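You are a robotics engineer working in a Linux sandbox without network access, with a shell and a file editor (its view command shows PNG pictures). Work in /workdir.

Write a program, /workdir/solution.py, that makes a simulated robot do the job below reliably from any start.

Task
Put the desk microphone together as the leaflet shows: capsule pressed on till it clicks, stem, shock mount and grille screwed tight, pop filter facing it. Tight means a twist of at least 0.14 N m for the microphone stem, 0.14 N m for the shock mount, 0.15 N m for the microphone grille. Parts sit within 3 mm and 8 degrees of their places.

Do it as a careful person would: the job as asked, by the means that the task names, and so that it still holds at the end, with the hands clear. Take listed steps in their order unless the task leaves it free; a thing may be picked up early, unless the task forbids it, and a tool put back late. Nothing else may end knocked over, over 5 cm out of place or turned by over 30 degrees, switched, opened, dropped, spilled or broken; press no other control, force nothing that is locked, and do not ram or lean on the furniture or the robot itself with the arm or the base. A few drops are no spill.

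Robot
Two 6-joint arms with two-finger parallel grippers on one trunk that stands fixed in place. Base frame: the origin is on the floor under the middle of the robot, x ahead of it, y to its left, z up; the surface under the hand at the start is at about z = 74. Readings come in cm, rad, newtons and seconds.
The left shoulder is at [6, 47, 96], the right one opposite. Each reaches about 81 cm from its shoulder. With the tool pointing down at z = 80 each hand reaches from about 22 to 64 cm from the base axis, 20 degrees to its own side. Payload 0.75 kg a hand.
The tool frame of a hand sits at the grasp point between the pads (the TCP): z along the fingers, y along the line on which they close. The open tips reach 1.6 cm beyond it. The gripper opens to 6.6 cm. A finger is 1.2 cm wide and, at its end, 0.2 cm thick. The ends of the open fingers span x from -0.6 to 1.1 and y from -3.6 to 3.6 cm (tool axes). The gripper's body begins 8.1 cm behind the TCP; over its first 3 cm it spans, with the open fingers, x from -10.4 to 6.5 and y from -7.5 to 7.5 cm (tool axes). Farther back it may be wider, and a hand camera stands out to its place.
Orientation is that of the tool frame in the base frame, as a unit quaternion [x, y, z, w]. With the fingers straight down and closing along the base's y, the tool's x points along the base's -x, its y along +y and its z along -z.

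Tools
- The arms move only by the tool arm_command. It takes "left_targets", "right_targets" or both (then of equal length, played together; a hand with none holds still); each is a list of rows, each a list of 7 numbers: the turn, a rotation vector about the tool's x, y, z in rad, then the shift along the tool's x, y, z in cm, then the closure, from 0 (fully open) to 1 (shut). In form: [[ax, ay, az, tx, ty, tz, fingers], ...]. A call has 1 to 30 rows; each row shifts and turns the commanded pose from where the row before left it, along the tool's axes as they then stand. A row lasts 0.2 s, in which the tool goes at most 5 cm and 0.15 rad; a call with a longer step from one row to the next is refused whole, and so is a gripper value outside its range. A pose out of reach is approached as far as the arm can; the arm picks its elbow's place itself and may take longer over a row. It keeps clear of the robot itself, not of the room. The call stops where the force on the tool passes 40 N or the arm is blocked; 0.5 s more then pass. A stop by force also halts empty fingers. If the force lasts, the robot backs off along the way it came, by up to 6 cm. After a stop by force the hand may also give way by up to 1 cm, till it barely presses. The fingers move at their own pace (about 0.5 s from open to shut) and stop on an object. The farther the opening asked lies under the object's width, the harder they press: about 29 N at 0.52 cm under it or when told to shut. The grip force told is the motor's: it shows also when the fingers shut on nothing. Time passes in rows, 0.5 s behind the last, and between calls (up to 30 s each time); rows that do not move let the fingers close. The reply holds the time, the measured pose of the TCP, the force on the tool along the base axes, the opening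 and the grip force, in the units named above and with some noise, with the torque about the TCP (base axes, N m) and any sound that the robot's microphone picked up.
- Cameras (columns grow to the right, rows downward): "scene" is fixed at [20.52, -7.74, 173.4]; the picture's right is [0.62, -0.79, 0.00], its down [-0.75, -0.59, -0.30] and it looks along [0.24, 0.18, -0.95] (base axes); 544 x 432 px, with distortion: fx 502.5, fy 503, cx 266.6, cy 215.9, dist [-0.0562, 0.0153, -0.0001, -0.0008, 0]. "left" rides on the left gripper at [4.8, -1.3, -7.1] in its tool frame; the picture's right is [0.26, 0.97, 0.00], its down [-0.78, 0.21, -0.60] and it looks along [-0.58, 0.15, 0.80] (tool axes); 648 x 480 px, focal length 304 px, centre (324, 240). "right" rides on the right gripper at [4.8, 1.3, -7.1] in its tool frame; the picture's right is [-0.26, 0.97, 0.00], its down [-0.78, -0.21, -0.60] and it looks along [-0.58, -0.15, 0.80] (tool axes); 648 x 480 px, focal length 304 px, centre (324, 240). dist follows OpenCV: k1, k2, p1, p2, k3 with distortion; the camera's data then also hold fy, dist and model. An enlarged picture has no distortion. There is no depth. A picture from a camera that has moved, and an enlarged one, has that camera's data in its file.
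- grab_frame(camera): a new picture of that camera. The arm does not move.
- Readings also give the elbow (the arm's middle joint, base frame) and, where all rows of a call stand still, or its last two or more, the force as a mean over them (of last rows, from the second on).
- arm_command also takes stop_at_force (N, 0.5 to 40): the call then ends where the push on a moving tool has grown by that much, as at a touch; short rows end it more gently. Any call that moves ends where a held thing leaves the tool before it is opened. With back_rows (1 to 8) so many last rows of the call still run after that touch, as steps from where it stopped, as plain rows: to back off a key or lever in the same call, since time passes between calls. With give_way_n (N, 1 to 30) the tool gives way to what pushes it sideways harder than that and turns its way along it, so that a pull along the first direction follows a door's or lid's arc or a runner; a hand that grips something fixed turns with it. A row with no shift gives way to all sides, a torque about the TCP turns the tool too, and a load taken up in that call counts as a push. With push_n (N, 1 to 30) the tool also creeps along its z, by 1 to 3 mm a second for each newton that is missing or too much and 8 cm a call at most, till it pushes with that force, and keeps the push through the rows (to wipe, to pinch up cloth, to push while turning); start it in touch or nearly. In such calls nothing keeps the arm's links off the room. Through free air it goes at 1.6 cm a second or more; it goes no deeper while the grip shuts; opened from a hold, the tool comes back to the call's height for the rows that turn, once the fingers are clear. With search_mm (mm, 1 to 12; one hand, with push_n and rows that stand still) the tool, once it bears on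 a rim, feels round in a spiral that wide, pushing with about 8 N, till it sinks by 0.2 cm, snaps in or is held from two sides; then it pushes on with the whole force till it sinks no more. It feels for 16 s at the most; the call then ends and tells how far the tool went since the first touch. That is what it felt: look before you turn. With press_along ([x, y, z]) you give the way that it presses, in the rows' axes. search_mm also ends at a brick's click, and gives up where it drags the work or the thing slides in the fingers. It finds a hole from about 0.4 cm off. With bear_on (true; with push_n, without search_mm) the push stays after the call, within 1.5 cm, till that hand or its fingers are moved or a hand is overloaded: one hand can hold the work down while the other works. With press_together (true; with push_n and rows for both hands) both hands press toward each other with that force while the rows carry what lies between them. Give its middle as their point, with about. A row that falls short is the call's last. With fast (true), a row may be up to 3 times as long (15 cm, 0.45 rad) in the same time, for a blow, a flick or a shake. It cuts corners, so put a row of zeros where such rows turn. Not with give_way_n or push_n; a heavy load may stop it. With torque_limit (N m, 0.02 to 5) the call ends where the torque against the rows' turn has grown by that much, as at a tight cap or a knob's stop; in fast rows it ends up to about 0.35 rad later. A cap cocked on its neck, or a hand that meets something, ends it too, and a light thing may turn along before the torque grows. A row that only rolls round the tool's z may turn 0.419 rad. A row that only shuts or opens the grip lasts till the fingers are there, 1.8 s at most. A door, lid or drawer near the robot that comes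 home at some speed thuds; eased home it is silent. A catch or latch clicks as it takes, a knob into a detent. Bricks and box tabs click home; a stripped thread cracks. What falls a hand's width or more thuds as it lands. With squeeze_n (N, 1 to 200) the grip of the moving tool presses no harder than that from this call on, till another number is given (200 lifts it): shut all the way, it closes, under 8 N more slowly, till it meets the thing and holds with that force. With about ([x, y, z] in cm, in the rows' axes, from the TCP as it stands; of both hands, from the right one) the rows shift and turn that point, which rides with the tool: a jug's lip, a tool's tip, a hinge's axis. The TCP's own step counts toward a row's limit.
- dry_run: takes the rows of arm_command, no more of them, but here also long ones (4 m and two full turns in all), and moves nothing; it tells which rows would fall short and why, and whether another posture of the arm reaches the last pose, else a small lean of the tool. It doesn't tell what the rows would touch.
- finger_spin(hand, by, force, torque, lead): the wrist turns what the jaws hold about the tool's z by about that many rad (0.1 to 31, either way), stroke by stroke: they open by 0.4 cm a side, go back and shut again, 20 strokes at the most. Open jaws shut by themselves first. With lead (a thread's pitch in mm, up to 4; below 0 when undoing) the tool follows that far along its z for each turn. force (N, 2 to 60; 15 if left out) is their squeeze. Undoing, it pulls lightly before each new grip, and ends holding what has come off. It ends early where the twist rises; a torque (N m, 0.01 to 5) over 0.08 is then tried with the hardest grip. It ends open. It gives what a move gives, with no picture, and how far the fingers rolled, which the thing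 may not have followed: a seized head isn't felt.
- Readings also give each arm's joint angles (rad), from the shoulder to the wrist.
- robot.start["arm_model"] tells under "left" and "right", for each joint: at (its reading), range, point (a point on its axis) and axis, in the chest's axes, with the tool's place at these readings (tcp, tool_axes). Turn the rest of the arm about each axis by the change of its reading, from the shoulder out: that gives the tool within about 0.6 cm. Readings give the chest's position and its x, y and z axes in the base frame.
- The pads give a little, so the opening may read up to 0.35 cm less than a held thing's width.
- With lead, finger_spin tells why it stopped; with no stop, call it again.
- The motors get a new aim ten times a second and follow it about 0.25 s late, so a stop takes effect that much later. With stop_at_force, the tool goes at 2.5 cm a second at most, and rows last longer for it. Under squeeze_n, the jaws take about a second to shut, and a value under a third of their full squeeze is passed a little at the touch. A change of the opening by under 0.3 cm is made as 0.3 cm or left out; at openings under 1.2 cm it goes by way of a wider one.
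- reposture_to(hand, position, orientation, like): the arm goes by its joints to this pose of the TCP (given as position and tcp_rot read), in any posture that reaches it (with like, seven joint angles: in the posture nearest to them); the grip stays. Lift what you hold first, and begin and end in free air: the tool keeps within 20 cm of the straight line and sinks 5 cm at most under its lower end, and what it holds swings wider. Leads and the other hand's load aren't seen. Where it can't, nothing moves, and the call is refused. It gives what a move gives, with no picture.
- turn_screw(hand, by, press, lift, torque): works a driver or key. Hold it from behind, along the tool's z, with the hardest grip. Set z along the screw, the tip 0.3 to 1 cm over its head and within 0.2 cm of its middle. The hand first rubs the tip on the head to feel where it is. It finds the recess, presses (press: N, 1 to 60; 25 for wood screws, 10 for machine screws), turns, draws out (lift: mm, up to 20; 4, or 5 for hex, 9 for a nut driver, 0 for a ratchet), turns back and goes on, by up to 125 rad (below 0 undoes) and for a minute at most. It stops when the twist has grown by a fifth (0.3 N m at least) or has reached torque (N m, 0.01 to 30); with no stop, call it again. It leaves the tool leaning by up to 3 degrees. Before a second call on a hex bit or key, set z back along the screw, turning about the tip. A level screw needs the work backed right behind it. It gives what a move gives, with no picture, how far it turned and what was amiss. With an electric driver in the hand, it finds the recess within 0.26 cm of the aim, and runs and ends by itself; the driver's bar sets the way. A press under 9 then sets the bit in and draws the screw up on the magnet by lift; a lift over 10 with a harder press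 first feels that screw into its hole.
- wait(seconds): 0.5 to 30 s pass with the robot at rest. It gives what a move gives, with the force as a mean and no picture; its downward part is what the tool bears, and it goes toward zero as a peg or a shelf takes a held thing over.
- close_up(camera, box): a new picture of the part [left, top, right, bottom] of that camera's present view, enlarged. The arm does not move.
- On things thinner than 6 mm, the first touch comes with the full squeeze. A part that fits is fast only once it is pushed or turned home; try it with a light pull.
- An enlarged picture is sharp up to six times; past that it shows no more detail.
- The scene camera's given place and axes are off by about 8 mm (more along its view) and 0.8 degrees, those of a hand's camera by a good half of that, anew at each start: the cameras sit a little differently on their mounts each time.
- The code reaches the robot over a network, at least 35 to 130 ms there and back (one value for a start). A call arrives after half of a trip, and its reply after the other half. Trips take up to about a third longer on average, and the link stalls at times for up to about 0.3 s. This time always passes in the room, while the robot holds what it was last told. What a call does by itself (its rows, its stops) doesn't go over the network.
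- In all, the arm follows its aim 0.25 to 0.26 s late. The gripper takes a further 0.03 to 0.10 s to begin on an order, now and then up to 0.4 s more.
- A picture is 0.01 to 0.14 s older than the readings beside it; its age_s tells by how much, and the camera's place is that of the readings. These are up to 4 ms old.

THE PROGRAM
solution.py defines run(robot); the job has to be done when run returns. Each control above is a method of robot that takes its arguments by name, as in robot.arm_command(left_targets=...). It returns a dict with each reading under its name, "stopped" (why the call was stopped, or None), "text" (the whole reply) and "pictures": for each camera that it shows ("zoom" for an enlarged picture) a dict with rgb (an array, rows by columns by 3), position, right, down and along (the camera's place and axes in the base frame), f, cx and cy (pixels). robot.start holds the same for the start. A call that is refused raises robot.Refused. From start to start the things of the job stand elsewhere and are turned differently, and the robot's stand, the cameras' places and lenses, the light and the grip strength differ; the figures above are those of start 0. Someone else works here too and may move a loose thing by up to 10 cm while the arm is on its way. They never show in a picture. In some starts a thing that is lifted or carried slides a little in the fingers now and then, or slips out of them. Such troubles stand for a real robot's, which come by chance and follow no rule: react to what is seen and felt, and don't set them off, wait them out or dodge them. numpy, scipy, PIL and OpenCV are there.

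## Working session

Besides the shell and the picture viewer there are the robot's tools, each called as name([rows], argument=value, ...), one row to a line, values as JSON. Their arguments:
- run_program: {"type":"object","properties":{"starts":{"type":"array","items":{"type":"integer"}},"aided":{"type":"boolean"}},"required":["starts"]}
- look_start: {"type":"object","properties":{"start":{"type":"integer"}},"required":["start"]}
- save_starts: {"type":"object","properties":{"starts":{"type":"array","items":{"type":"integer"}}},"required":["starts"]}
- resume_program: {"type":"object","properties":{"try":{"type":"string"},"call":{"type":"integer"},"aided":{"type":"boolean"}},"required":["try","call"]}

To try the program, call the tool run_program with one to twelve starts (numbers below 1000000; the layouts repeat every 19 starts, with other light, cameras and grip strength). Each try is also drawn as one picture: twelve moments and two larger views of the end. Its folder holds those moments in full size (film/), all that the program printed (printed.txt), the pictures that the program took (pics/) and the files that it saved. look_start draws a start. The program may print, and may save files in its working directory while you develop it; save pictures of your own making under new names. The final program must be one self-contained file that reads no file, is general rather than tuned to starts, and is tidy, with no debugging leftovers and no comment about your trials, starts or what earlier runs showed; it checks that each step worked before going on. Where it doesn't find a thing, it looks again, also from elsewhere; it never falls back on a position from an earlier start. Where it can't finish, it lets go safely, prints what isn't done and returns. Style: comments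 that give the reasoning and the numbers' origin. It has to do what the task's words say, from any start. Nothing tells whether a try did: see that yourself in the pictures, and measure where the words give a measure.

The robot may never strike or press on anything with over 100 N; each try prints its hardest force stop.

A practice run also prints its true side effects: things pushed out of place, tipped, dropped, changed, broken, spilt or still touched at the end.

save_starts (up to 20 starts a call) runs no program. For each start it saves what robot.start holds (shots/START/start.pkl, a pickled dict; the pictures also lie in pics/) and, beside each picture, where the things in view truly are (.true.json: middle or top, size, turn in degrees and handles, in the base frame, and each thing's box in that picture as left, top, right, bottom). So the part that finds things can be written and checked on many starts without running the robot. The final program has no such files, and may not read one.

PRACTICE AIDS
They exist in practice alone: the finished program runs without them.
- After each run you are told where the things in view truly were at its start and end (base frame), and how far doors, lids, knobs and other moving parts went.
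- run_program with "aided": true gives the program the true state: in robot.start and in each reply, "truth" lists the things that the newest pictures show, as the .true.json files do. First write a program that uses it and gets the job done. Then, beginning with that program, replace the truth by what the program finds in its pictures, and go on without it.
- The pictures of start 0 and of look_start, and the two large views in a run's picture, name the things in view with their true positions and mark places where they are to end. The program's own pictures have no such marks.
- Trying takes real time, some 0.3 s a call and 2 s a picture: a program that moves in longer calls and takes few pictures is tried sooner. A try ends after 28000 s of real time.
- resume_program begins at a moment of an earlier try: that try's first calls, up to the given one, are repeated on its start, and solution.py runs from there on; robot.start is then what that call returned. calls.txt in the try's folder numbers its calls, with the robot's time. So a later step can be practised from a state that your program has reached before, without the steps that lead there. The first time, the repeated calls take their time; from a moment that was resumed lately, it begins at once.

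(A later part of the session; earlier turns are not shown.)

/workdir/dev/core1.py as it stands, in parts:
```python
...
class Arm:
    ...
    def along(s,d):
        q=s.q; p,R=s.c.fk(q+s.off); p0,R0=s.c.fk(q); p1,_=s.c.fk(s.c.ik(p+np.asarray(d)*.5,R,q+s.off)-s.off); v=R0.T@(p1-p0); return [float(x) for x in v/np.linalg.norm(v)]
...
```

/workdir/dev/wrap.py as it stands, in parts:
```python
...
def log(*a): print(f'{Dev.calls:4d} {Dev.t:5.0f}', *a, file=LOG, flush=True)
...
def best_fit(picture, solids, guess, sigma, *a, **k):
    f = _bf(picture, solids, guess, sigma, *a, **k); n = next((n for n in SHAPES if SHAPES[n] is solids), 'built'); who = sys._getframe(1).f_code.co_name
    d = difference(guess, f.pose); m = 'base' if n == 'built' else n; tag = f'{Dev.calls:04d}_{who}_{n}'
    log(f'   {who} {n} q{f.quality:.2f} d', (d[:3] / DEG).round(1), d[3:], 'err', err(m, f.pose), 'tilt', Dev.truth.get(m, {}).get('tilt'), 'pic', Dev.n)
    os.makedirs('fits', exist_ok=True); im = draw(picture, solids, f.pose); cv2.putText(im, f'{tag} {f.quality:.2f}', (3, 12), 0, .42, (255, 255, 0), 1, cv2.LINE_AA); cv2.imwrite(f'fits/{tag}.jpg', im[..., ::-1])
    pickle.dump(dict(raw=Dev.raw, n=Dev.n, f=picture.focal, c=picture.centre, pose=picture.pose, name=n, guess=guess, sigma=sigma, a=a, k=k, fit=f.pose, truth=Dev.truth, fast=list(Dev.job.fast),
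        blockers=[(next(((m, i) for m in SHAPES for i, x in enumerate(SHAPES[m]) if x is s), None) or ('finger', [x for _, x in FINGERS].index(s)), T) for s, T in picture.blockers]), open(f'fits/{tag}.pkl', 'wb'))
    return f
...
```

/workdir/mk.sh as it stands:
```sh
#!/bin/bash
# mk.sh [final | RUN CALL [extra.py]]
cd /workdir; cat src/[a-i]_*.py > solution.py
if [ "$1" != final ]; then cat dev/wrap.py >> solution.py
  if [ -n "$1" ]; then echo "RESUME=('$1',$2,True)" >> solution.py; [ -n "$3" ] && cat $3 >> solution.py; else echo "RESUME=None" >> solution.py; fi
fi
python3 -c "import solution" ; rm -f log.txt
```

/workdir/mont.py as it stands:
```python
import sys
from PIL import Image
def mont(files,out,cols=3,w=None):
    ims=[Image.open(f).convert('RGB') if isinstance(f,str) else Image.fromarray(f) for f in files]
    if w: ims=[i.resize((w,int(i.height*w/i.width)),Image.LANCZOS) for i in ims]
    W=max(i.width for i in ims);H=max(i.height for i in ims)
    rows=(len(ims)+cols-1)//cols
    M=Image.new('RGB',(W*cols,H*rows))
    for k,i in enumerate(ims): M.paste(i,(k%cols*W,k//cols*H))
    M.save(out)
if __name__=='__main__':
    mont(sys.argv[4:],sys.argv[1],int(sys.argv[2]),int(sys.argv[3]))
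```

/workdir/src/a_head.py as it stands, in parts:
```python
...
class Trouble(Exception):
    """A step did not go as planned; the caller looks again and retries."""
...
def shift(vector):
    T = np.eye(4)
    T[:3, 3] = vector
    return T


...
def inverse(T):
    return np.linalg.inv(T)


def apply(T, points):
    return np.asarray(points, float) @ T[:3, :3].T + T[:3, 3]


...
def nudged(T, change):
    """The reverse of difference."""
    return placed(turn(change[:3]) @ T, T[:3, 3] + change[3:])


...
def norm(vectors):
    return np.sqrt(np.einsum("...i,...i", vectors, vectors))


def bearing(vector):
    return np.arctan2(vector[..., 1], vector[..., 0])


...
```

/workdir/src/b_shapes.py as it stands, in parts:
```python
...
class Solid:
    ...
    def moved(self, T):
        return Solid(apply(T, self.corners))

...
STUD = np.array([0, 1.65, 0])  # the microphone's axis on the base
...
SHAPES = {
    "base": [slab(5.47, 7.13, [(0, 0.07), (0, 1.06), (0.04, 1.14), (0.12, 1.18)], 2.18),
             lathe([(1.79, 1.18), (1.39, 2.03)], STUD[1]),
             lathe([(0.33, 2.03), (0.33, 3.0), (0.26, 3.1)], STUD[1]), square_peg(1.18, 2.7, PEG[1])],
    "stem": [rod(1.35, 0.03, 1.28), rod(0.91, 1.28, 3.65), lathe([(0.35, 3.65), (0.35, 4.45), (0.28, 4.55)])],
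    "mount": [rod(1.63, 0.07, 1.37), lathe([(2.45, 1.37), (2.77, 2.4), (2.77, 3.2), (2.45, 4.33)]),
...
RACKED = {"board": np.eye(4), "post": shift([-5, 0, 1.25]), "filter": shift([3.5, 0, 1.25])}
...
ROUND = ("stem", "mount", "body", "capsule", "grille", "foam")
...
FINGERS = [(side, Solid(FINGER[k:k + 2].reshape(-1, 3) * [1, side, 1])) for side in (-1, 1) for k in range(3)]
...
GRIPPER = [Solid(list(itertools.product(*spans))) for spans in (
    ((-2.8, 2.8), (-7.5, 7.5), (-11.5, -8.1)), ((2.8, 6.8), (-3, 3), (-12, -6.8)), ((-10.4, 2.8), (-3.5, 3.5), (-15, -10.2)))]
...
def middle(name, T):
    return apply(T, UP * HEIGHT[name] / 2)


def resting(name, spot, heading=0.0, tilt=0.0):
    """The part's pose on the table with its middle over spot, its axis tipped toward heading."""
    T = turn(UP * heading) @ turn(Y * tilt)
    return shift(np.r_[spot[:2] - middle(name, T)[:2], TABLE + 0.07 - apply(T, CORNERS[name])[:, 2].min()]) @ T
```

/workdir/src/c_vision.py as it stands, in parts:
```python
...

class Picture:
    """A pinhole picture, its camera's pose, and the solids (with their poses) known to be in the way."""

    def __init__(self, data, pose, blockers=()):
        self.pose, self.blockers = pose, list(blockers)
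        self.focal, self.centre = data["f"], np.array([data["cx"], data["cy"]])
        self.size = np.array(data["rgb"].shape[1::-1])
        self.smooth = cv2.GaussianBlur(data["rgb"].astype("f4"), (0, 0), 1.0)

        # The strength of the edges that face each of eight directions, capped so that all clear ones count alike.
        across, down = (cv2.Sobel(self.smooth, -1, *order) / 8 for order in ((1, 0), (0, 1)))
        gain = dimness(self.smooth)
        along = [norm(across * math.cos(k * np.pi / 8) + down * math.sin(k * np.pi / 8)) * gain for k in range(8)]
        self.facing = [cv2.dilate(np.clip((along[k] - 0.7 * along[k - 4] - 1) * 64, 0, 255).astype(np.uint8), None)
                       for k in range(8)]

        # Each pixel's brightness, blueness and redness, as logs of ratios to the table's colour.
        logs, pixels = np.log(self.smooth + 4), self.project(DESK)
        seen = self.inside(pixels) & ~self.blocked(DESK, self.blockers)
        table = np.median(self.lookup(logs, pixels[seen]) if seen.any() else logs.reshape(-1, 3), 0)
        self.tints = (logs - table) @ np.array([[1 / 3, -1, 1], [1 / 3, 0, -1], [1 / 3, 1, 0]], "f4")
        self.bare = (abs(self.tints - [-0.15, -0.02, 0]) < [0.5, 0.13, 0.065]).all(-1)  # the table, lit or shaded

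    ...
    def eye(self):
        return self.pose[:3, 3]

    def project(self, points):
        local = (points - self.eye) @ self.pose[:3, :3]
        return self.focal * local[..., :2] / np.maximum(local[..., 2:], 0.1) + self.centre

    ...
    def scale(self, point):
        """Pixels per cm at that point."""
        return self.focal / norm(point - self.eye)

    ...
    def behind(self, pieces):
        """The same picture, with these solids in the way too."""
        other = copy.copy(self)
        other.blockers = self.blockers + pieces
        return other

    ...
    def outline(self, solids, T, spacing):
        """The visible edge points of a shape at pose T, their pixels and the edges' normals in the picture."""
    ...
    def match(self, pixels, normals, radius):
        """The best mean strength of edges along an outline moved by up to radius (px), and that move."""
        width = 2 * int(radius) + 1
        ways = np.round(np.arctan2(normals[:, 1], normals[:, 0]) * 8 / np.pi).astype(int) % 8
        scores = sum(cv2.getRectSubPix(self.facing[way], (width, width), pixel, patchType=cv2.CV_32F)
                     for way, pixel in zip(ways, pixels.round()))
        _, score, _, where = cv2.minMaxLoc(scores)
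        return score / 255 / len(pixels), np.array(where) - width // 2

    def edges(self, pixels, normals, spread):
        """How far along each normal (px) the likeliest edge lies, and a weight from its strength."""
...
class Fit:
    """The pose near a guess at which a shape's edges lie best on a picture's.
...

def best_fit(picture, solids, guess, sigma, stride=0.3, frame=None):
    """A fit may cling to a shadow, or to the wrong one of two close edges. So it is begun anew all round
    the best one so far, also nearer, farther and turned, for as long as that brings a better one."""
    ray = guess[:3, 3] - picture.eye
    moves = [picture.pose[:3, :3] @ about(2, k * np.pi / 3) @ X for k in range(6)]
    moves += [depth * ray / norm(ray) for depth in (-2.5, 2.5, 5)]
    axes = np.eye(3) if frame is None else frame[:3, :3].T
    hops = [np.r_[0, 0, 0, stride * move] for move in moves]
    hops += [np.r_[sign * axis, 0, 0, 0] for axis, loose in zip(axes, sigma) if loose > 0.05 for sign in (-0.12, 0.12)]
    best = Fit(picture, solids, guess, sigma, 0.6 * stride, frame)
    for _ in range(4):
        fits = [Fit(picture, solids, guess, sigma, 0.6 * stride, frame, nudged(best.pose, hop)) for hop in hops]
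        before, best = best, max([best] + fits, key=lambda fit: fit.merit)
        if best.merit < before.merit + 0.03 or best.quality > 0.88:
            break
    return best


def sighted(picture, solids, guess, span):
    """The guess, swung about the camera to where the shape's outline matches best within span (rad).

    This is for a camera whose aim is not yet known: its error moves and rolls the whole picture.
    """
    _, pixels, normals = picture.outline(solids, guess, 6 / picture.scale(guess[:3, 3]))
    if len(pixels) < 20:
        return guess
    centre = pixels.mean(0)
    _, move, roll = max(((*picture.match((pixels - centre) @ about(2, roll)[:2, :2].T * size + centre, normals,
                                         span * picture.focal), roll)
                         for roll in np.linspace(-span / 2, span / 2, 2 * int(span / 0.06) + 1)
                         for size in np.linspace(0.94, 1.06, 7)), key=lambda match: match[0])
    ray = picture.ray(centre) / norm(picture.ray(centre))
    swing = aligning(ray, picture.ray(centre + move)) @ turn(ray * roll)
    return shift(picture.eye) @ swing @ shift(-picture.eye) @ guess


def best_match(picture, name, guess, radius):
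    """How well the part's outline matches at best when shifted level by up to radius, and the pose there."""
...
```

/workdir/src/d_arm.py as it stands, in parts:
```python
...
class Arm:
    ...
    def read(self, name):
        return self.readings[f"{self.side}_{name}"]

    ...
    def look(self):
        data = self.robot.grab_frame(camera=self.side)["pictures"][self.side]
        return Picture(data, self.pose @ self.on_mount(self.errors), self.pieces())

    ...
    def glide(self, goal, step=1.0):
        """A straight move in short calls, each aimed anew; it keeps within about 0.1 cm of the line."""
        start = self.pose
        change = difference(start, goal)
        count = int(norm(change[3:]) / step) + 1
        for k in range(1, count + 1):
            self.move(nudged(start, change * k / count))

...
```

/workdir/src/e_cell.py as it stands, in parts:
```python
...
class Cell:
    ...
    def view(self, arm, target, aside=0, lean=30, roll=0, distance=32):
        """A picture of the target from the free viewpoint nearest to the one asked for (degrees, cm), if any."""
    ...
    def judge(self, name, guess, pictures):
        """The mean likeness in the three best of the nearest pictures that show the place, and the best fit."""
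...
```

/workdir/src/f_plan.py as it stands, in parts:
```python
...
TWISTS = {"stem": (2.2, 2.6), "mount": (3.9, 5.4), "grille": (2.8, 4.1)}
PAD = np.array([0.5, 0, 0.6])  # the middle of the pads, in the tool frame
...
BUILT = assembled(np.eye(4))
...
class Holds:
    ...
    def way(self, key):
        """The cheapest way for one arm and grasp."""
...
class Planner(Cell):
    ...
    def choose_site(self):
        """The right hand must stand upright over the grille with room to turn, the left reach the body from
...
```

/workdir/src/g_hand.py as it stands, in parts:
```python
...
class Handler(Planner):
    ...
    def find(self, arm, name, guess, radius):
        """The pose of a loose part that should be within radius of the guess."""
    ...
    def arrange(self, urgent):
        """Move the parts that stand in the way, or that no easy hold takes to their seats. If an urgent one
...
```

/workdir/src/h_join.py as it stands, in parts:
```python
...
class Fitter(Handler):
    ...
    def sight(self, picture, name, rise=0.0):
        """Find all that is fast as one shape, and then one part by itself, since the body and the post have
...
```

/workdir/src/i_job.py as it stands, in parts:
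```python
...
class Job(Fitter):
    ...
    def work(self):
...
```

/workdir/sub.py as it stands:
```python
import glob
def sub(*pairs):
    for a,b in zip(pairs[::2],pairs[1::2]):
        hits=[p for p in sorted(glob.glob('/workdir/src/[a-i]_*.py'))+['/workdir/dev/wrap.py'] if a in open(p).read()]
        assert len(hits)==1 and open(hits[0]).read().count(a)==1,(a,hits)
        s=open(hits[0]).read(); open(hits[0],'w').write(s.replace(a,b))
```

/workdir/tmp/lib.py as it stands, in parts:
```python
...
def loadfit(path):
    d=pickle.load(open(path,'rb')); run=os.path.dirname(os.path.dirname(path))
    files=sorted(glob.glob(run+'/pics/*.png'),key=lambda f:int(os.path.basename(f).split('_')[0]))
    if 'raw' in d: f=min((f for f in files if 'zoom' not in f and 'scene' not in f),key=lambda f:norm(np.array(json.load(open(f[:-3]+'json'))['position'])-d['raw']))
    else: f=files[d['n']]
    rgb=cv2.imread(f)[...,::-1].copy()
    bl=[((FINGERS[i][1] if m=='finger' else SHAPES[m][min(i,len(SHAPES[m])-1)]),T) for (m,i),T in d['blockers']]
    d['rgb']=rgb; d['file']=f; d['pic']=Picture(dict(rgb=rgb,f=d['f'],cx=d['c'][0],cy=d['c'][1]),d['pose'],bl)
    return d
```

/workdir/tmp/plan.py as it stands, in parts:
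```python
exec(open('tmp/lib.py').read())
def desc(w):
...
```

```bash
cd /workdir; export OMP_NUM_THREADS=1 OPENBLAS_NUM_THREADS=1; python3 - <<'E'
from sub import sub
s=open('src/c_vision.py').read()
a=s.index('def best_fit('); b=s.index('def sighted(')
s=s[:a]+'''DRAWS = np.random.default_rng(0).normal(size=(20, 1000, 6))


def best_fit(picture, solids, guess, sigma, frame=None):
    """A single fit may cling to a shadow, or to the wrong one of two close edges. So poses are drawn from all
    over the guess's range, and fits are begun at the 24 distinct ones whose outlines lie most on edges."""
    frame = shift(guess[:3, 3]) if frame is None else frame
    best = Fit(picture, solids, guess, sigma, 0.2, frame)
    points, _, normals = picture.outline(solids, guess, 3 / picture.scale(guess[:3, 3]))
    if len(points) < 20:
        return best
    some = np.linspace(0, len(points) - 1, 100).astype(int)
    points, ways = apply(inverse(frame), points[some]), facings(normals[some])
    moves, scores = np.zeros((*DRAWS.shape[:2], 4, 4)) + np.eye(4), []
    for draws, M in zip(1.2 * DRAWS, moves):
        M[:, :3] = np.dstack([Rotation.from_rotvec(draws[:, :3] * sigma[:3]).as_matrix(), draws[:, 3:] * sigma[3:]])
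        pixels = picture.project(np.c_[points, np.ones(100)] @ (frame @ M)[:, :3].transpose(0, 2, 1))
        x, y = np.clip(pixels + 0.5, 0, picture.size - 1).astype(int).T
        scores.append(picture.facing[ways[:, None], y, x].mean(0) / 255 - 0.005 * np.square(draws).sum(1))
    moves = moves.reshape(-1, 4, 4)[np.argsort(-np.ravel(scores))[:1000]]
    places = np.array([apply(M, points[::20]) for M in moves])
    for _ in range(24):
        if len(moves):
            fit = Fit(picture, solids, guess, sigma, 0.12, frame, frame @ moves[0] @ inverse(frame) @ guess)
            best = max(best, fit, key=lambda fit: fit.merit)
            distinct = norm(places - places[0]).max(1) > 0.7 * max(sigma[3:]) ** 0.5 / 2
            moves, places = moves[distinct], places[distinct]
    return best


'''+s[b:]
open('src/c_vision.py','w').write(s)
sub('''        ways = np.round(np.arctan2(normals[:, 1], normals[:, 0]) * 8 / np.pi).astype(int) % 8
''','','for way, pixel in zip(ways, pixels.round()))','for way, pixel in zip(facings(normals), pixels.round()))',
'''class Picture:
''','''def facings(normals):
    """Which of eight directions each edge faces."""
    return np.round(bearing(normals) * 8 / np.pi).astype(int) % 8


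class Picture:
''','''        self.facing = [cv2.dilate(np.clip((along[k] - 0.7 * along[k - 4] - 1) * 64, 0, 255).astype(np.uint8), None)
                       for k in range(8)]
''','''        levels = (np.clip((along[k] - 0.7 * along[k - 4] - 1) * 64, 0, 255).astype(np.uint8) for k in range(8))
        self.facing = np.array([cv2.dilate(level, None) for level in levels])
''')
E
cat > tmp/g3.py <<'E'
from lib import *
rng=np.random.default_rng(0); bad=0; tot=0
for path in sorted(glob.glob('/workdir/runs/051_start6/fits/*.pkl'))[:83]:
    if not any(k in path for k in sys.argv[1:]): continue
    d=loadfit(path); p=d['pic']; n=d['name']; fr=d['a'][1:] ; sg=d['sigma']
    solids=SHAPES[n] if n!='built' else [s.moved(BUILT[m]) for m in d['fast'] for s in SHAPES[m]]
    if n=='built': sg[2]=.12
    t0=time.time(); f=best_fit(p,solids,d['guess'],sg,*fr); t1=time.time()-t0
    old=Fit(p,solids,d['guess'],sg,0.05,*fr,start=d['fit']).quality
    out=[]; flag=abs(old-f.quality)>.07 or f.quality<.6
    for k in range(3):
        ax=fr[0][:3,:3] if fr else np.eye(3); r=rng.normal(size=6)*sg
        g=nudged(f.pose,np.r_[ax@r[:3],ax@r[3:]])
        h=best_fit(p,solids,g,sg,*fr); e=norm(middle('stem',h.pose)-middle('stem',f.pose)); out.append(f'{h.quality:.2f}/{e:.2f}'); flag|=e>.15; bad+=e>.25; tot+=1
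    if flag: print(os.path.basename(path)[:-4].ljust(22),f'{old:.2f}>{f.quality:.2f} moved {norm((f.pose-d["fit"])[:3,3]):.2f} {t1:.1f}s |',*out,flush=True)
print(bad,tot)
E
cd tmp; (python3 g3.py find measure > a.txt &  python3 g3.py sight > b.txt; wait); cat a.txt b.txt
```

```text
0159_find_base         0.47>0.91 moved 0.35 0.4s | 0.92/0.01 0.93/0.01 0.93/0.02
0162_find_stem         0.00>0.01 moved 0.00 0.3s | 0.00/0.72 0.02/0.46 0.12/2.58
0217_find_base         0.48>0.90 moved 0.67 0.4s | 0.91/0.01 0.89/0.00 0.91/0.02
0235_measure_stem      0.75>0.77 moved 0.05 0.1s | 0.80/0.19 0.78/0.02 0.76/0.02
0239_measure_stem      0.72>0.75 moved 0.18 0.1s | 0.73/0.07 0.72/0.08 0.77/0.22
0241_measure_stem      0.73>0.79 moved 0.01 0.1s | 0.74/0.11 0.74/0.10 0.76/0.18
0309_find_base         0.59>0.92 moved 0.23 0.4s | 0.91/0.02 0.91/0.01 0.92/0.00
0331_measure_stem      0.75>0.77 moved 0.01 0.1s | 0.76/0.06 0.80/0.19 0.79/0.04
0593_find_capsule      0.75>0.75 moved 0.01 0.2s | 0.69/0.24 0.68/0.19 0.71/0.30
0597_find_capsule      0.74>0.75 moved 0.00 0.2s | 0.58/0.33 0.75/0.01 0.69/0.12
0613_measure_capsule   0.69>0.70 moved 0.00 0.1s | 0.64/0.22 0.70/0.14 0.79/0.09
0673_find_grille       0.52>0.75 moved 0.66 0.2s | 0.74/0.05 0.76/0.02 0.75/0.02
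0677_find_grille       0.49>0.68 moved 1.24 0.3s | 0.72/0.05 0.64/0.03 0.70/0.03
0687_measure_grille    0.42>0.67 moved 0.85 0.3s | 0.85/0.27 0.86/0.25 0.80/0.29
0695_measure_grille    0.50>0.72 moved 0.76 0.3s | 0.76/0.05 0.72/0.05 0.76/0.16
0697_measure_grille    0.54>0.69 moved 0.37 0.3s | 0.72/0.10 0.75/0.08 0.77/0.08
8 123
0193_sight_stem        0.10>0.16 moved 0.52 0.3s | 0.31/0.17 0.25/0.17 0.23/0.13
0239_sight_built       0.29>1.00 moved 0.70 0.5s | 0.99/0.00 0.99/0.01 0.99/0.02
0450_sight_stem        0.63>0.63 moved 0.00 0.2s | 0.68/0.18 0.69/0.04 0.62/0.19
0559_sight_built       0.71>0.71 moved 0.03 0.6s | 0.64/0.22 0.61/0.24 0.64/0.13
0559_sight_mount       0.59>0.59 moved 0.00 0.2s | 0.62/0.02 0.67/0.03 0.57/0.31
0562_sight_built       0.57>0.62 moved 0.46 0.7s | 0.63/0.15 0.56/0.79 0.73/0.18
0588_sight_built       0.43>0.54 moved 0.20 0.7s | 0.43/0.76 0.52/0.68 0.54/0.98
0615_sight_built       0.88>0.89 moved 0.03 1.1s | 0.86/0.35 0.84/0.19 0.88/0.07
0642_sight_built       0.82>0.84 moved 0.00 1.1s | 0.86/0.17 0.83/0.26 0.84/0.17
0648_sight_built       0.48>0.79 moved 0.61 1.0s | 0.78/0.01 0.78/0.07 0.77/0.05
0648_sight_capsule     0.77>0.77 moved 0.00 0.2s | 0.76/0.12 0.75/0.06 0.71/0.16
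0695_sight_built       0.84>0.87 moved 0.03 1.3s | 0.85/0.23 0.85/0.04 0.82/0.30
0697_sight_built       0.84>0.85 moved 0.00 1.4s | 0.79/0.14 0.81/0.41 0.82/0.06
0717_sight_built       0.81>0.84 moved 0.02 1.3s | 0.89/0.19 0.55/1.10 0.79/0.06
0717_sight_grille      0.50>0.52 moved 0.00 0.3s | 0.50/0.09 0.52/0.10 0.40/0.19
0722_sight_built       0.82>0.79 moved 0.05 1.7s | 0.76/0.26 0.76/0.25 0.79/0.16
0727_sight_built       0.64>0.70 moved 0.04 2.2s | 0.73/0.31 0.75/0.36 0.72/0.36
0735_sight_built       0.32>0.44 moved 0.39 1.3s | 0.63/0.26 0.62/0.15 0.52/0.13
16 126
```

```bash
cd /workdir; export OMP_NUM_THREADS=1 OPENBLAS_NUM_THREADS=1; grep -n "stroke True\|stroke False" runs/051_start6/log.txt | cut -c1-220 | sed -n '6p;12p'; python3 - <<'E'
from sub import sub
sub('''            distinct = norm(places - places[0]).max(1) > 0.7 * max(sigma[3:]) ** 0.5 / 2
''','''            distinct = norm(places - places[0]).max(1) > 0.1 + 0.3 * min(sigma[3], 0.7)
''',
# find
'''    def find(self, arm, name, guess, radius):
        """The pose of a loose part that should be within radius of the guess."""
        picture = arm.look().behind(self.pieces([name]))
        tilting = 0.02 if name in RACKED else 0.01
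        yawing = 0.001 if name in ROUND and abs(guess[2, 2]) > 0.5 else 0.15
        fit = best_fit(picture, SHAPES[name], best_match(picture, name, guess, radius)[1],
                       [tilting, tilting, yawing, 0.5, 0.5, 0.25], 0.2)
        if fit.quality < 0.3:
            raise Trouble(f"the {name} is not where it was expected")
''','''    def find(self, arm, name, guess, doubt, turned=0.1):
        """The pose of a loose part that should be about doubt (cm) and turned (rad) from the guess."""
        tilting = 0.02 if name in RACKED else 0.01
        yawing = 0.001 if name in ROUND and abs(guess[2, 2]) > 0.5 else turned
        fit = best_fit(self.look(arm).behind(self.pieces([name])), SHAPES[name], guess,
                       [tilting, tilting, yawing, doubt, doubt, 0.25], shift(middle(name, guess)))
        if fit.quality < 0.42:
            self.lost.add(name)
            raise Trouble(f"the {name} is not where it was expected")
''',
'''        name, T, picture = arm.load, arm.pose, arm.look()
''','''        name, T, picture = arm.load, arm.pose, self.look(arm)
''',
'''        fit = best_fit(picture, SHAPES[name], guess, [0.003, 0.015, 0.003, 0.3, 0.08, 0.3], 0.25, T @ shift(PAD))
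        if fit.quality < 0.25 or arm.read("finger_gap") < 0.3:
''','''        fit, pivoted = (best_fit(picture, SHAPES[name], guess, [0.003, pivot, 0.003, slide, 0.08, slide], T @ shift(PAD))
                        for pivot, slide in ((0.015, 0.3), (0.15, 0.5)))
        if pivoted.quality > fit.quality + 0.1:  # one picture tells a pivot to 3 degrees only, so it must be plain
            fit = pivoted
        if fit.quality < 0.35 or arm.read("finger_gap") < 0.3:
''',
'''        pose = self.find(arm, name, pose, 2)
''','''        pose = self.find(arm, name, pose, 0.8)
''','''arm.glide(self.find(arm, name, pose, 0.4) @ tool)''','''arm.glide(self.find(arm, name, pose, 0.3, 0.04) @ tool)''',
'''        self.find(arm, name, way.pose, 0.7)
''','''        self.find(arm, name, way.pose, 0.5)
''','''            self.find(arm, "base", self.poses["base"], 2)
''','''            self.find(arm, "base", self.poses["base"], 0.7, 0.25)
''',
'''    def pieces(self, without=()):
''','''    def look(self, arm):
        """A picture from the hand, with the other hand as a thing in the way."""
        other = self.left if arm is self.right else self.right
        return arm.look().behind(other.pieces() + [(solid, other.pose) for solid in GRIPPER])

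    def pieces(self, without=()):
''',
'''        self.built, self.fast = ["base"], ["base"]  # the parts that are on their seats, and those that are home
''','''        self.built, self.fast = ["base"], ["base"]  # the parts that are on their seats, and those that are home
        self.lost = set()  # the parts that a hand did not find at their poses
''',
# sight
'''    def sight(self, picture, name, rise=0.0):''','''    def sight(self, picture, name, rise=0.0, turned=0.06):''',
'''        fit = best_fit(picture.behind(self.pieces(self.fast)), solids, base, [0.01, 0.01, 0.03, 0.5, 0.5, 0.3], 0.4)
        if fit.quality < 0.3:
''','''        fit = best_fit(picture.behind(self.pieces(self.fast)), solids, base, [0.01, 0.01, turned, 0.4, 0.4, 0.25],
                       shift(apply(base, STUD)))
        if fit.quality < 0.35:
''','''[0.015, 0.015, 0.01, 0.12, 0.12, 0.08 + rise / 2], 0.15)''','''[0.015, 0.015, 0.01, 0.12, 0.12, 0.08 + rise / 2])''',
'if self.sight(arm.look(), name, 0.4 * (name in TWISTS)) < 0.25:','if self.sight(self.look(arm), name, 0.4 * (name in TWISTS)) < 0.35:',
'if self.sight(arm.look(), name, rise) < 0.25:','if self.sight(self.look(arm), name, rise) < 0.35:',
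'self.sight(arm.look(), "body")','self.sight(self.look(arm), "body")',
'''        if not tight:
''','''        self.sight(self.look(arm), "base", turned=0.25)  # the base turns along once the thread is tight
        if not tight:
''',
# survey
'''            score, self.poses[name] = self.judge(name, self.poses[name], pictures)
            if score < 0.3:
                del self.poses[name]
''','''            score, pose = self.judge(name, self.poses[name], pictures)
            if score < 0.3 or name in self.lost or norm(middle(name, pose) - middle(name, self.poses[name])) > 1.2:
                del self.poses[name]
        self.lost.clear()
''',
'''            self.choose_site()
            self.arrange([])
''','''            if self.site is None or norm((self.site - self.poses["base"])[:2, 3]) > 1.5:
                self.choose_site()
            self.arrange([])
''',
'''            job.robot = job.left.robot = job.right.robot = proxy
''','''            job.robot = job.left.robot = job.right.robot = proxy; job.__dict__.setdefault('lost', set())
''')
E
./mk.sh 051_start6 589
```

```text
77: 417   638    stroke True end 0.42 roll 1.45 gap 2.44 [ 32.9  -14.08  78.19] F [-0.5, -0.3, 3.3] [-0.11, 0.07, 0.2, 0.23, 0.27, 0.27, 0.3, 0.29, 0.29, 0.33, 0.33, 0.35, 0.42]
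105: 529   832    stroke True end 0.46 roll 1.41 gap 5.62 [ 33.14 -14.08  83.65] F [0.9, 0.0, 0.2] [-0.1, 0.03, 0.22, 0.3, 0.46]
```

```bash
cd /workdir; cat > tmp/x.py <<'E'
def resumed(job):
    for p in job.view(job.right, job.poses['base'][:3,3], lean=30): job.sight(p,'base',turned=.3)
    job.poses['grille']=resting('grille',job.poses['grille'][:3,3])
    job.work()
E
./mk.sh 051_start6 669 tmp/x.py
```

```text
(no output)
```

resume_program(try="051_start6", call=669, aided=true)

```text
start 6: the program ran to its end; ended at 986 s after 2 calls; force stops 0; side effects: none; picture: runs/052_start6/film.png
truly, at the start (base frame, cm): microphone base middle [59.1, 6.3, 75.6], turned 90.0 degrees; microphone body middle [34.4, 29.4, 78.6], turned 179.0 degrees; foam windshield middle [64.1, -18.4, 76.8], turned 171.0 degrees; pop filter post middle [54.7, -8.7, 81.0], turned -114.0 degrees; pop filter middle [51.2, -16.5, 80.2], turned -114.0 degrees; microphone stem middle [42.3, 4.9, 75.2], turned -173.0 degrees; shock mount middle [58.9, 19.3, 76.2], turned -32.0 degrees; microphone capsule middle [48.7, 25.4, 74.9], turned 28.0 degrees; microphone grille middle [42.6, 19.4, 76.2], turned 179.0 degrees; peg board middle [52.6, -13.3, 75.2], turned -114.0 degrees; red sign letter middle [42.5, 36.0, 77.6], turned -98.0 degrees
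truly, at the end (base frame, cm): microphone base middle [34.3, -13.7, 75.6], turned 138.0 degrees; microphone body middle [26.3, -10.6, 76.8], turned 58.0 degrees; foam windshield middle [64.1, -18.4, 76.8], turned 171.0 degrees; pop filter post middle [54.7, -8.7, 81.0], turned -114.0 degrees; pop filter middle [51.2, -16.5, 80.2], turned -114.0 degrees; microphone stem middle [33.2, -14.9, 78.5], turned -92.0 degrees; shock mount middle [32.4, -18.4, 77.8], turned -145.0 degrees; microphone capsule middle [23.7, -18.5, 75.0], turned -89.0 degrees; microphone grille middle [42.6, 19.4, 76.2], turned 179.0 degrees; pink sign letter middle [43.0, 45.5, 77.6], turned -75.0 degrees; peg board middle [52.6, -13.3, 75.2], turned -114.0 degrees; red sign letter middle [42.5, 36.0, 77.6], turned -98.0 degrees; purple sign letter middle [42.5, 55.0, 77.6], turned -102.0 degrees; orange sign letter middle [43.0, 64.5, 77.6], turned 80.0 degrees; sign rail middle [53.0, 55.0, 75.5], turned -90.0 degrees; grey sign letter middle [63.0, 50.0, 77.6], turned -85.0 degrees
```

```bash
cd /workdir; cat runs/052_start6/log.txt | cut -c1-200; head -3 runs/051_start6/calls.txt | cut -c1-200; sed -n '129,139p;667,674p' runs/051_start6/calls.txt | cut -c1-140; wc -l runs/05[12]_start6/calls.txt; tail -3 runs/052_start6/calls.txt | cut -c1-140
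```

```text
 671   986    sight built q0.32 d [-0.2  0.1 -1.2] [ 0.09 -0.22  0.37] err [-0.22  0.63  0.37] tilt 0 pic 1
 671   986 !! trouble: the microphone is not where it was
 671   986 Traceback (most recent call last):
  File "solution.py", line 1867, in run
    resumed(job)
    ~~~~~~~^^^^^
  File "solution.py", line 1876, in resumed
    for p in job.view(job.right, job.poses['base'][:3,3], lean=30): job.sight(p,'base',turned=.3)
                                                                    ~~~~~~~~~^^^^^^^^^^^^^^^^^^^^
  File "solution.py", line 1454, in sight
    raise Trouble("the microphone is not where it was")
<run_path>.Trouble: the microphone is not where it was

 671   986 END ['base', 'stem', 'mount', 'body', 'capsule'] cpu 2 real 334 mem 146
1 5.5 s arm_command
2 10.5 s arm_command
3 10.6 s close_up
129 241.0 s arm_command
130 241.8 s arm_command
131 241.9 s grab_frame
132 250.7 s arm_command
133 253.1 s arm_command
134 254.1 s arm_command
135 260.7 s arm_command
136 263.2 s arm_command
137 263.3 s grab_frame
138 264.2 s arm_command
139 265.0 s arm_command
667 985.3 s arm_command
668 986.2 s arm_command
669 987.4 s arm_command
670 993.3 s arm_command
671 994.2 s arm_command
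672 1000.6 s arm_command
673 1000.7 s grab_frame
674 1001.6 s arm_command
 1266 runs/051_start6/calls.txt
  671 runs/052_start6/calls.txt
 1937 total
669 983.7 s arm_command
670 985.9 s arm_command
671 986.0 s grab_frame
```

View /workdir/runs/052_start6/film.png

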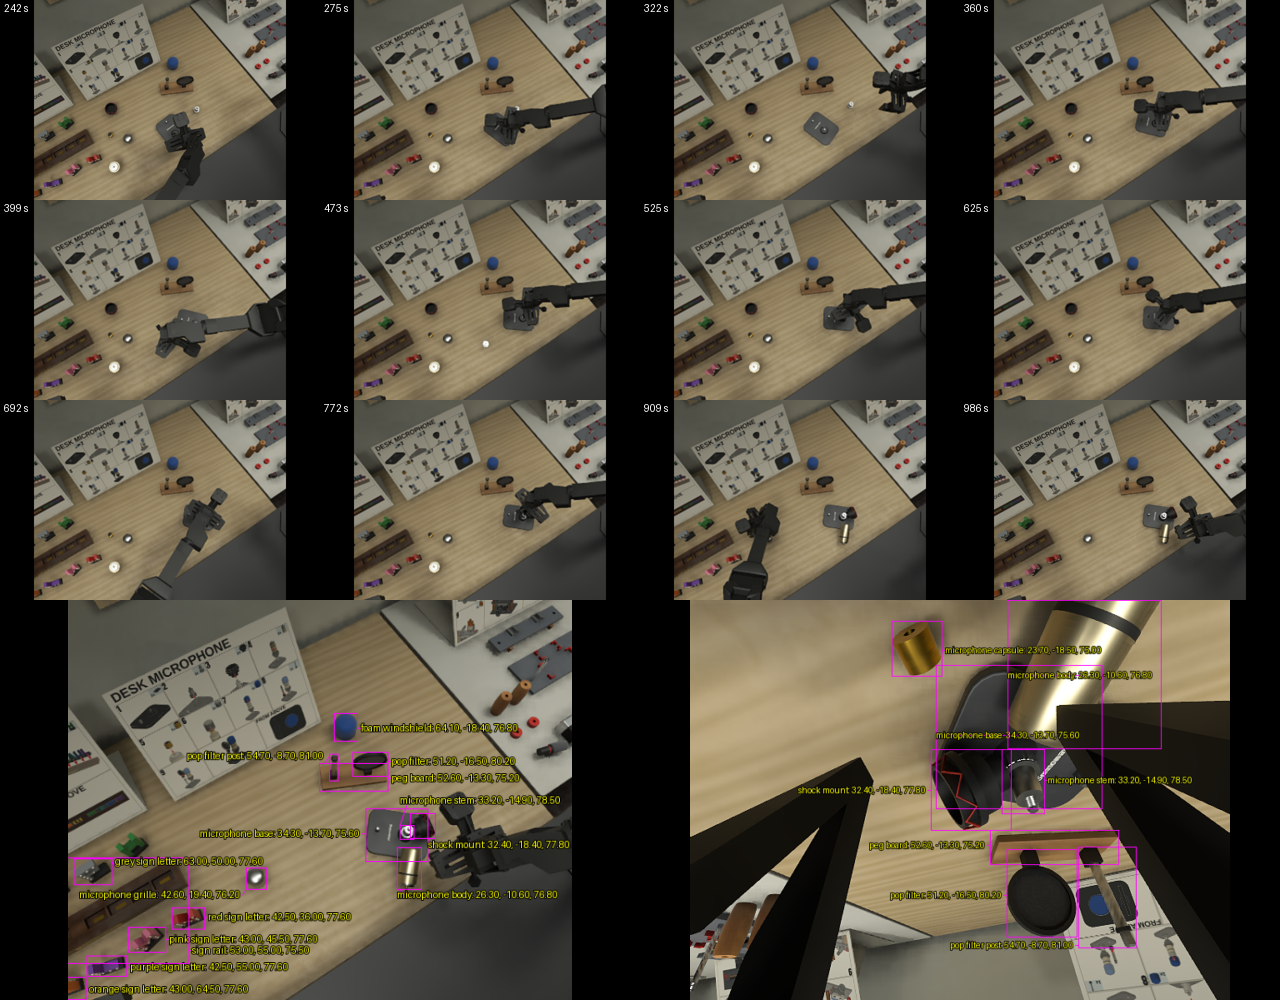

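```bash
cd /workdir; ./mk.sh
```

```text
(no output)
```

run_program(starts=[6,1], aided=true)

```text
start 6: the program ran to its end; ended at 185 s after 74 calls; force stops 0; side effects: none; picture: runs/053_start6/film.png
truly, at the start (base frame, cm): microphone base middle [59.1, 6.3, 75.6], turned 90.0 degrees; microphone body middle [34.4, 29.4, 78.6], turned 179.0 degrees; foam windshield middle [64.1, -18.4, 76.8], turned 171.0 degrees; pop filter post middle [54.7, -8.7, 81.0], turned -114.0 degrees; pop filter middle [51.2, -16.5, 80.2], turned -114.0 degrees; microphone stem middle [42.3, 4.9, 75.2], turned -173.0 degrees; shock mount middle [58.9, 19.3, 76.2], turned -32.0 degrees; microphone capsule middle [48.7, 25.4, 74.9], turned 28.0 degrees; microphone grille middle [42.6, 19.4, 76.2], turned 179.0 degrees; peg board middle [52.6, -13.3, 75.2], turned -114.0 degrees; red sign letter middle [42.5, 36.0, 77.6], turned -98.0 degrees
truly, at the end (base frame, cm): microphone base middle [59.1, 6.3, 75.6], turned 90.0 degrees; microphone body middle [34.4, 29.4, 78.6], turned 179.0 degrees; foam windshield middle [64.1, -18.4, 76.8], turned 171.0 degrees; pop filter post middle [54.7, -8.7, 81.0], turned -114.0 degrees; pop filter middle [51.2, -16.5, 80.2], turned -114.0 degrees; microphone stem middle [42.3, 4.9, 75.2], turned -173.0 degrees; shock mount middle [58.9, 19.3, 76.2], turned -32.0 degrees; microphone capsule middle [48.7, 25.4, 74.9], turned 28.0 degrees; microphone grille middle [42.6, 19.4, 76.2], turned 179.0 degrees; peg board middle [52.6, -13.3, 75.2], turned -114.0 degrees; pink sign letter middle [43.0, 45.5, 77.6], turned -75.0 degrees; red sign letter middle [42.5, 36.0, 77.6], turned -98.0 degrees; purple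 sign letter middle [42.5, 55.0, 77.6], turned -102.0 degrees; orange sign letter middle [43.0, 64.5, 77.6], turned 80.0 degrees; sign rail middle [53.0, 55.0, 75.5], turned -90.0 degrees; microphone leaflet middle [79.2, 6.3, 87.3], turned -90.0 degrees

start 1: the program ran to its end; ended at 190 s after 73 calls; force stops 0; side effects: none; picture: runs/053_start1/film.png
truly, at the start (base frame, cm): microphone base middle [43.3, -2.9, 75.6], turned 86.0 degrees; microphone body middle [62.6, -7.8, 78.6], turned 104.0 degrees; foam windshield middle [41.4, -15.4, 76.8], turned -94.0 degrees; pop filter post middle [52.8, -16.1, 81.0], turned -76.0 degrees; pop filter middle [54.8, -24.3, 80.2], turned -76.0 degrees; microphone stem middle [48.9, 17.6, 75.2], turned 83.0 degrees; shock mount middle [67.9, 20.7, 76.2], turned -75.0 degrees; microphone capsule middle [54.7, -4.5, 74.9], turned -64.0 degrees; microphone grille middle [41.7, 11.9, 76.2], turned -143.0 degrees; peg board middle [54.0, -20.9, 75.2], turned -76.0 degrees; red sign letter middle [47.5, 26.0, 77.6], turned -98.0 degrees
truly, at the end (base frame, cm): microphone base middle [43.3, -2.9, 75.6], turned 86.0 degrees; microphone body middle [62.6, -7.8, 78.6], turned 104.0 degrees; foam windshield middle [41.4, -15.4, 76.8], turned -94.0 degrees; pop filter post middle [52.8, -16.1, 81.0], turned -76.0 degrees; pop filter middle [54.8, -24.3, 80.2], turned -76.0 degrees; microphone stem middle [48.9, 17.6, 75.2], turned 83.0 degrees; shock mount middle [67.9, 20.7, 76.2], turned -75.0 degrees; microphone capsule middle [54.7, -4.5, 74.9], turned -64.0 degrees; microphone grille middle [41.7, 11.9, 76.2], turned -143.0 degrees; peg board middle [54.0, -20.9, 75.2], turned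 -76.0 degrees; purple sign letter middle [47.5, 45.0, 77.6], turned -102.0 degrees; orange sign letter middle [48.0, 54.5, 77.6], turned 80.0 degrees; pink sign letter middle [48.0, 35.5, 77.6], turned -75.0 degrees; microphone leaflet middle [78.4, -13.7, 87.3], turned -95.0 degrees; red sign letter middle [47.5, 26.0, 77.6], turned -98.0 degrees; sign rail middle [58.0, 45.0, 75.5], turned -90.0 degrees
```

```bash
cd /workdir; ls runs | tail -2; for d in $(ls -d runs/* | tail -2); do echo $d; grep -n "trouble\|END\|Trace\|Error\|STOP\|HEARD" $d/log.txt | cut -c1-170 | head -30; done
```

```text
053_start1
053_start6
runs/053_start1
8:  73   190 Traceback (most recent call last):
37:ValueError: <<run_path>.Solid object at 0x7fd8afa46fd0> is not in list
39:  73   190 END ['base'] cpu 34 real 113 mem 472
runs/053_start6
8:  74   185 Traceback (most recent call last):
37:ValueError: <<run_path>.Solid object at 0x7fe03c032fd0> is not in list
39:  74   185 END ['base'] cpu 37 real 115 mem 509
```

```bash
cd /workdir; python3 - <<'E'
from sub import sub
sub("or ('finger', [x for _, x in FINGERS].index(s)), T)","or ('finger', ([x for _, x in FINGERS] + GRIPPER).index(s)), T)")
s=open('tmp/lib.py').read().replace("FINGERS[i][1] if m=='finger'","([x for _,x in FINGERS]+GRIPPER)[i] if m=='finger'"); open('tmp/lib.py','w').write(s)
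E
cat > sum.sh <<'E'
# sum.sh RUNPREFIX : troubles and ends
for d in runs/$1*; do echo "== $d"; grep -a "trouble\|END\|Error\|STOP\|HEARD" $d/log.txt | grep -v "HEARD snap\|except (" | cut -c1-${3:-150} | head -${2:-14}; done
E
./mk.sh
```

```text
(no output)
```

run_program(starts=[6,1], aided=true)

```text
start 6: the program ran to its end; ended at 1359 s after 896 calls; force stops 0; side effects: none; picture: runs/054_start6/film.png
truly, at the start (base frame, cm): microphone base middle [59.1, 6.3, 75.6], turned 90.0 degrees; microphone body middle [34.4, 29.4, 78.6], turned 179.0 degrees; foam windshield middle [64.1, -18.4, 76.8], turned 171.0 degrees; pop filter post middle [54.7, -8.7, 81.0], turned -114.0 degrees; pop filter middle [51.2, -16.5, 80.2], turned -114.0 degrees; microphone stem middle [42.3, 4.9, 75.2], turned -173.0 degrees; shock mount middle [58.9, 19.3, 76.2], turned -32.0 degrees; microphone capsule middle [48.7, 25.4, 74.9], turned 28.0 degrees; microphone grille middle [42.6, 19.4, 76.2], turned 179.0 degrees; peg board middle [52.6, -13.3, 75.2], turned -114.0 degrees; red sign letter middle [42.5, 36.0, 77.6], turned -98.0 degrees
truly, at the end (base frame, cm): microphone base middle [35.8, -0.7, 75.6], turned 79.0 degrees; microphone body middle [34.1, -0.3, 86.1], turned 124.0 degrees; foam windshield middle [34.0, -0.4, 92.4], turned 104.0 degrees; pop filter post middle [40.6, -1.6, 81.1], turned -11.0 degrees; pop filter middle [40.6, -1.6, 90.5], turned -101.0 degrees; shock mount middle [34.1, -0.3, 82.1], turned -100.0 degrees; microphone grille middle [34.1, -0.3, 91.6], turned 140.0 degrees; pink sign letter middle [43.0, 45.5, 77.6], turned -75.0 degrees; red sign letter middle [42.5, 36.0, 77.6], turned -98.0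 degrees; purple sign letter middle [42.5, 55.0, 77.6], turned -102.0 degrees; wooden grip middle [48.0, -56.0, 77.7], turned -90.0 degrees; orange sign letter middle [43.0, 64.5, 77.6], turned 80.0 degrees; sign rail middle [53.0, 55.0, 75.5], turned -90.0 degrees; grey sign letter middle [63.0, 50.0, 77.6], turned -85.0 degrees; green sign letter middle [63.5, 40.0, 77.6], turned 105.0 degrees
Looking again: the stem is not where it was expected.
Looking again: the microphone is not where it was.

start 1: the program ran to its end; ended at 2794 s after 1808 calls; force stops 0; side effects: none; picture: runs/054_start1/film.png
truly, at the start (base frame, cm): microphone base middle [43.3, -2.9, 75.6], turned 86.0 degrees; microphone body middle [62.6, -7.8, 78.6], turned 104.0 degrees; foam windshield middle [41.4, -15.4, 76.8], turned -94.0 degrees; pop filter post middle [52.8, -16.1, 81.0], turned -76.0 degrees; pop filter middle [54.8, -24.3, 80.2], turned -76.0 degrees; microphone stem middle [48.9, 17.6, 75.2], turned 83.0 degrees; shock mount middle [67.9, 20.7, 76.2], turned -75.0 degrees; microphone capsule middle [54.7, -4.5, 74.9], turned -64.0 degrees; microphone grille middle [41.7, 11.9, 76.2], turned -143.0 degrees; peg board middle [54.0, -20.9, 75.2], turned -76.0 degrees; red sign letter middle [47.5, 26.0, 77.6], turned -98.0 degrees
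truly, at the end (base frame, cm): microphone base middle [33.8, -9.8, 75.6], turned 105.0 degrees; foam windshield middle [33.0, -8.7, 94.9], turned 32.0 degrees; pop filter post middle [52.8, -16.1, 81.0], turned -76.0 degrees; pop filter middle [54.8, -24.3, 80.2], turned -76.0 degrees; purple sign letter middle [47.5, 45.0, 77.6], turned -102.0 degrees; orange sign letter middle [48.0, 54.5, 77.6], turned 80.0 degrees; pink sign letter middle [48.0, 35.5, 77.6], turned -75.0 degrees; red sign letter middle [47.5, 26.0, 77.6], turned -98.0 degrees; sign rail middle [58.0, 45.0, 75.5], turned -90.0 degrees; wooden grip middle [53.0, -66.0, 77.7], turned -90.0 degrees
Looking again: the fingers have missed the stem.
Looking again: the fingers have missed the stem.
Looking again: the parts can't be laid out within reach.
Looking again: the grille is not where it was expected.
Looking again: the parts can't be laid out within reach.
Looking again: the parts can't be laid out within reach.
Looking again: the foam has not stayed on its seat.
Looking again: the foam is nowhere to be seen.
Looking again: the foam is nowhere to be seen.
Looking again: the foam is nowhere to be seen.
Looking again: the foam is nowhere to be seen.
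Looking again: the foam is nowhere to be seen.
Not done: foam, post, filter
```

```bash
cd /workdir; sh sum.sh 054
```

```text
== runs/054_start1
  82   199    STOP stopped in row 1 (right hand): the held thing left the tool; the commanded pose is now the measured one
 263   444 !! trouble: the fingers have missed the stem
 333   571 !! trouble: the fingers have missed the stem
 514   837    STOP stopped in row 1 (right hand): the held thing left the tool; the commanded pose is now the measured one
 540   859 !! trouble: the parts can't be laid out within reach
 605   947 !! trouble: the grille is not where it was expected
 745  1116    STOP stopped in row 1 (right hand): the held thing left the tool; the commanded pose is now the measured one
 807  1169 !! trouble: the parts can't be laid out within reach
 947  1335    STOP stopped in row 1 (right hand): the held thing left the tool; the commanded pose is now the measured one
 949  1337    STOP stopped in row 1 (right hand): the held thing left the tool; the commanded pose is now the measured one
1006  1387 !! trouble: the parts can't be laid out within reach
1478  1988    STOP stopped in row 1 (right hand): the held thing left the tool; the commanded pose is now the measured one
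1499  2014    STOP stopped in row 1 (right hand): the held thing left the tool; the commanded pose is now the measured one
1510  2023 !! trouble: the foam has not stayed on its seat
== runs/054_start6
 141   278 !! trouble: the stem is not where it was expected
 686  1104    STOP stopped in row 1 (right hand): the held thing left the tool; the commanded pose is now the measured one
 696  1117 !! trouble: the microphone is not where it was
 759  1194    STOP stopped in row 1 (right hand): the held thing left the tool; the commanded pose is now the measured one
 896  1359 END ['base', 'stem', 'mount', 'body', 'capsule', 'grille', 'foam', 'post', 'filter'] cpu 146 real 894 mem 509
```

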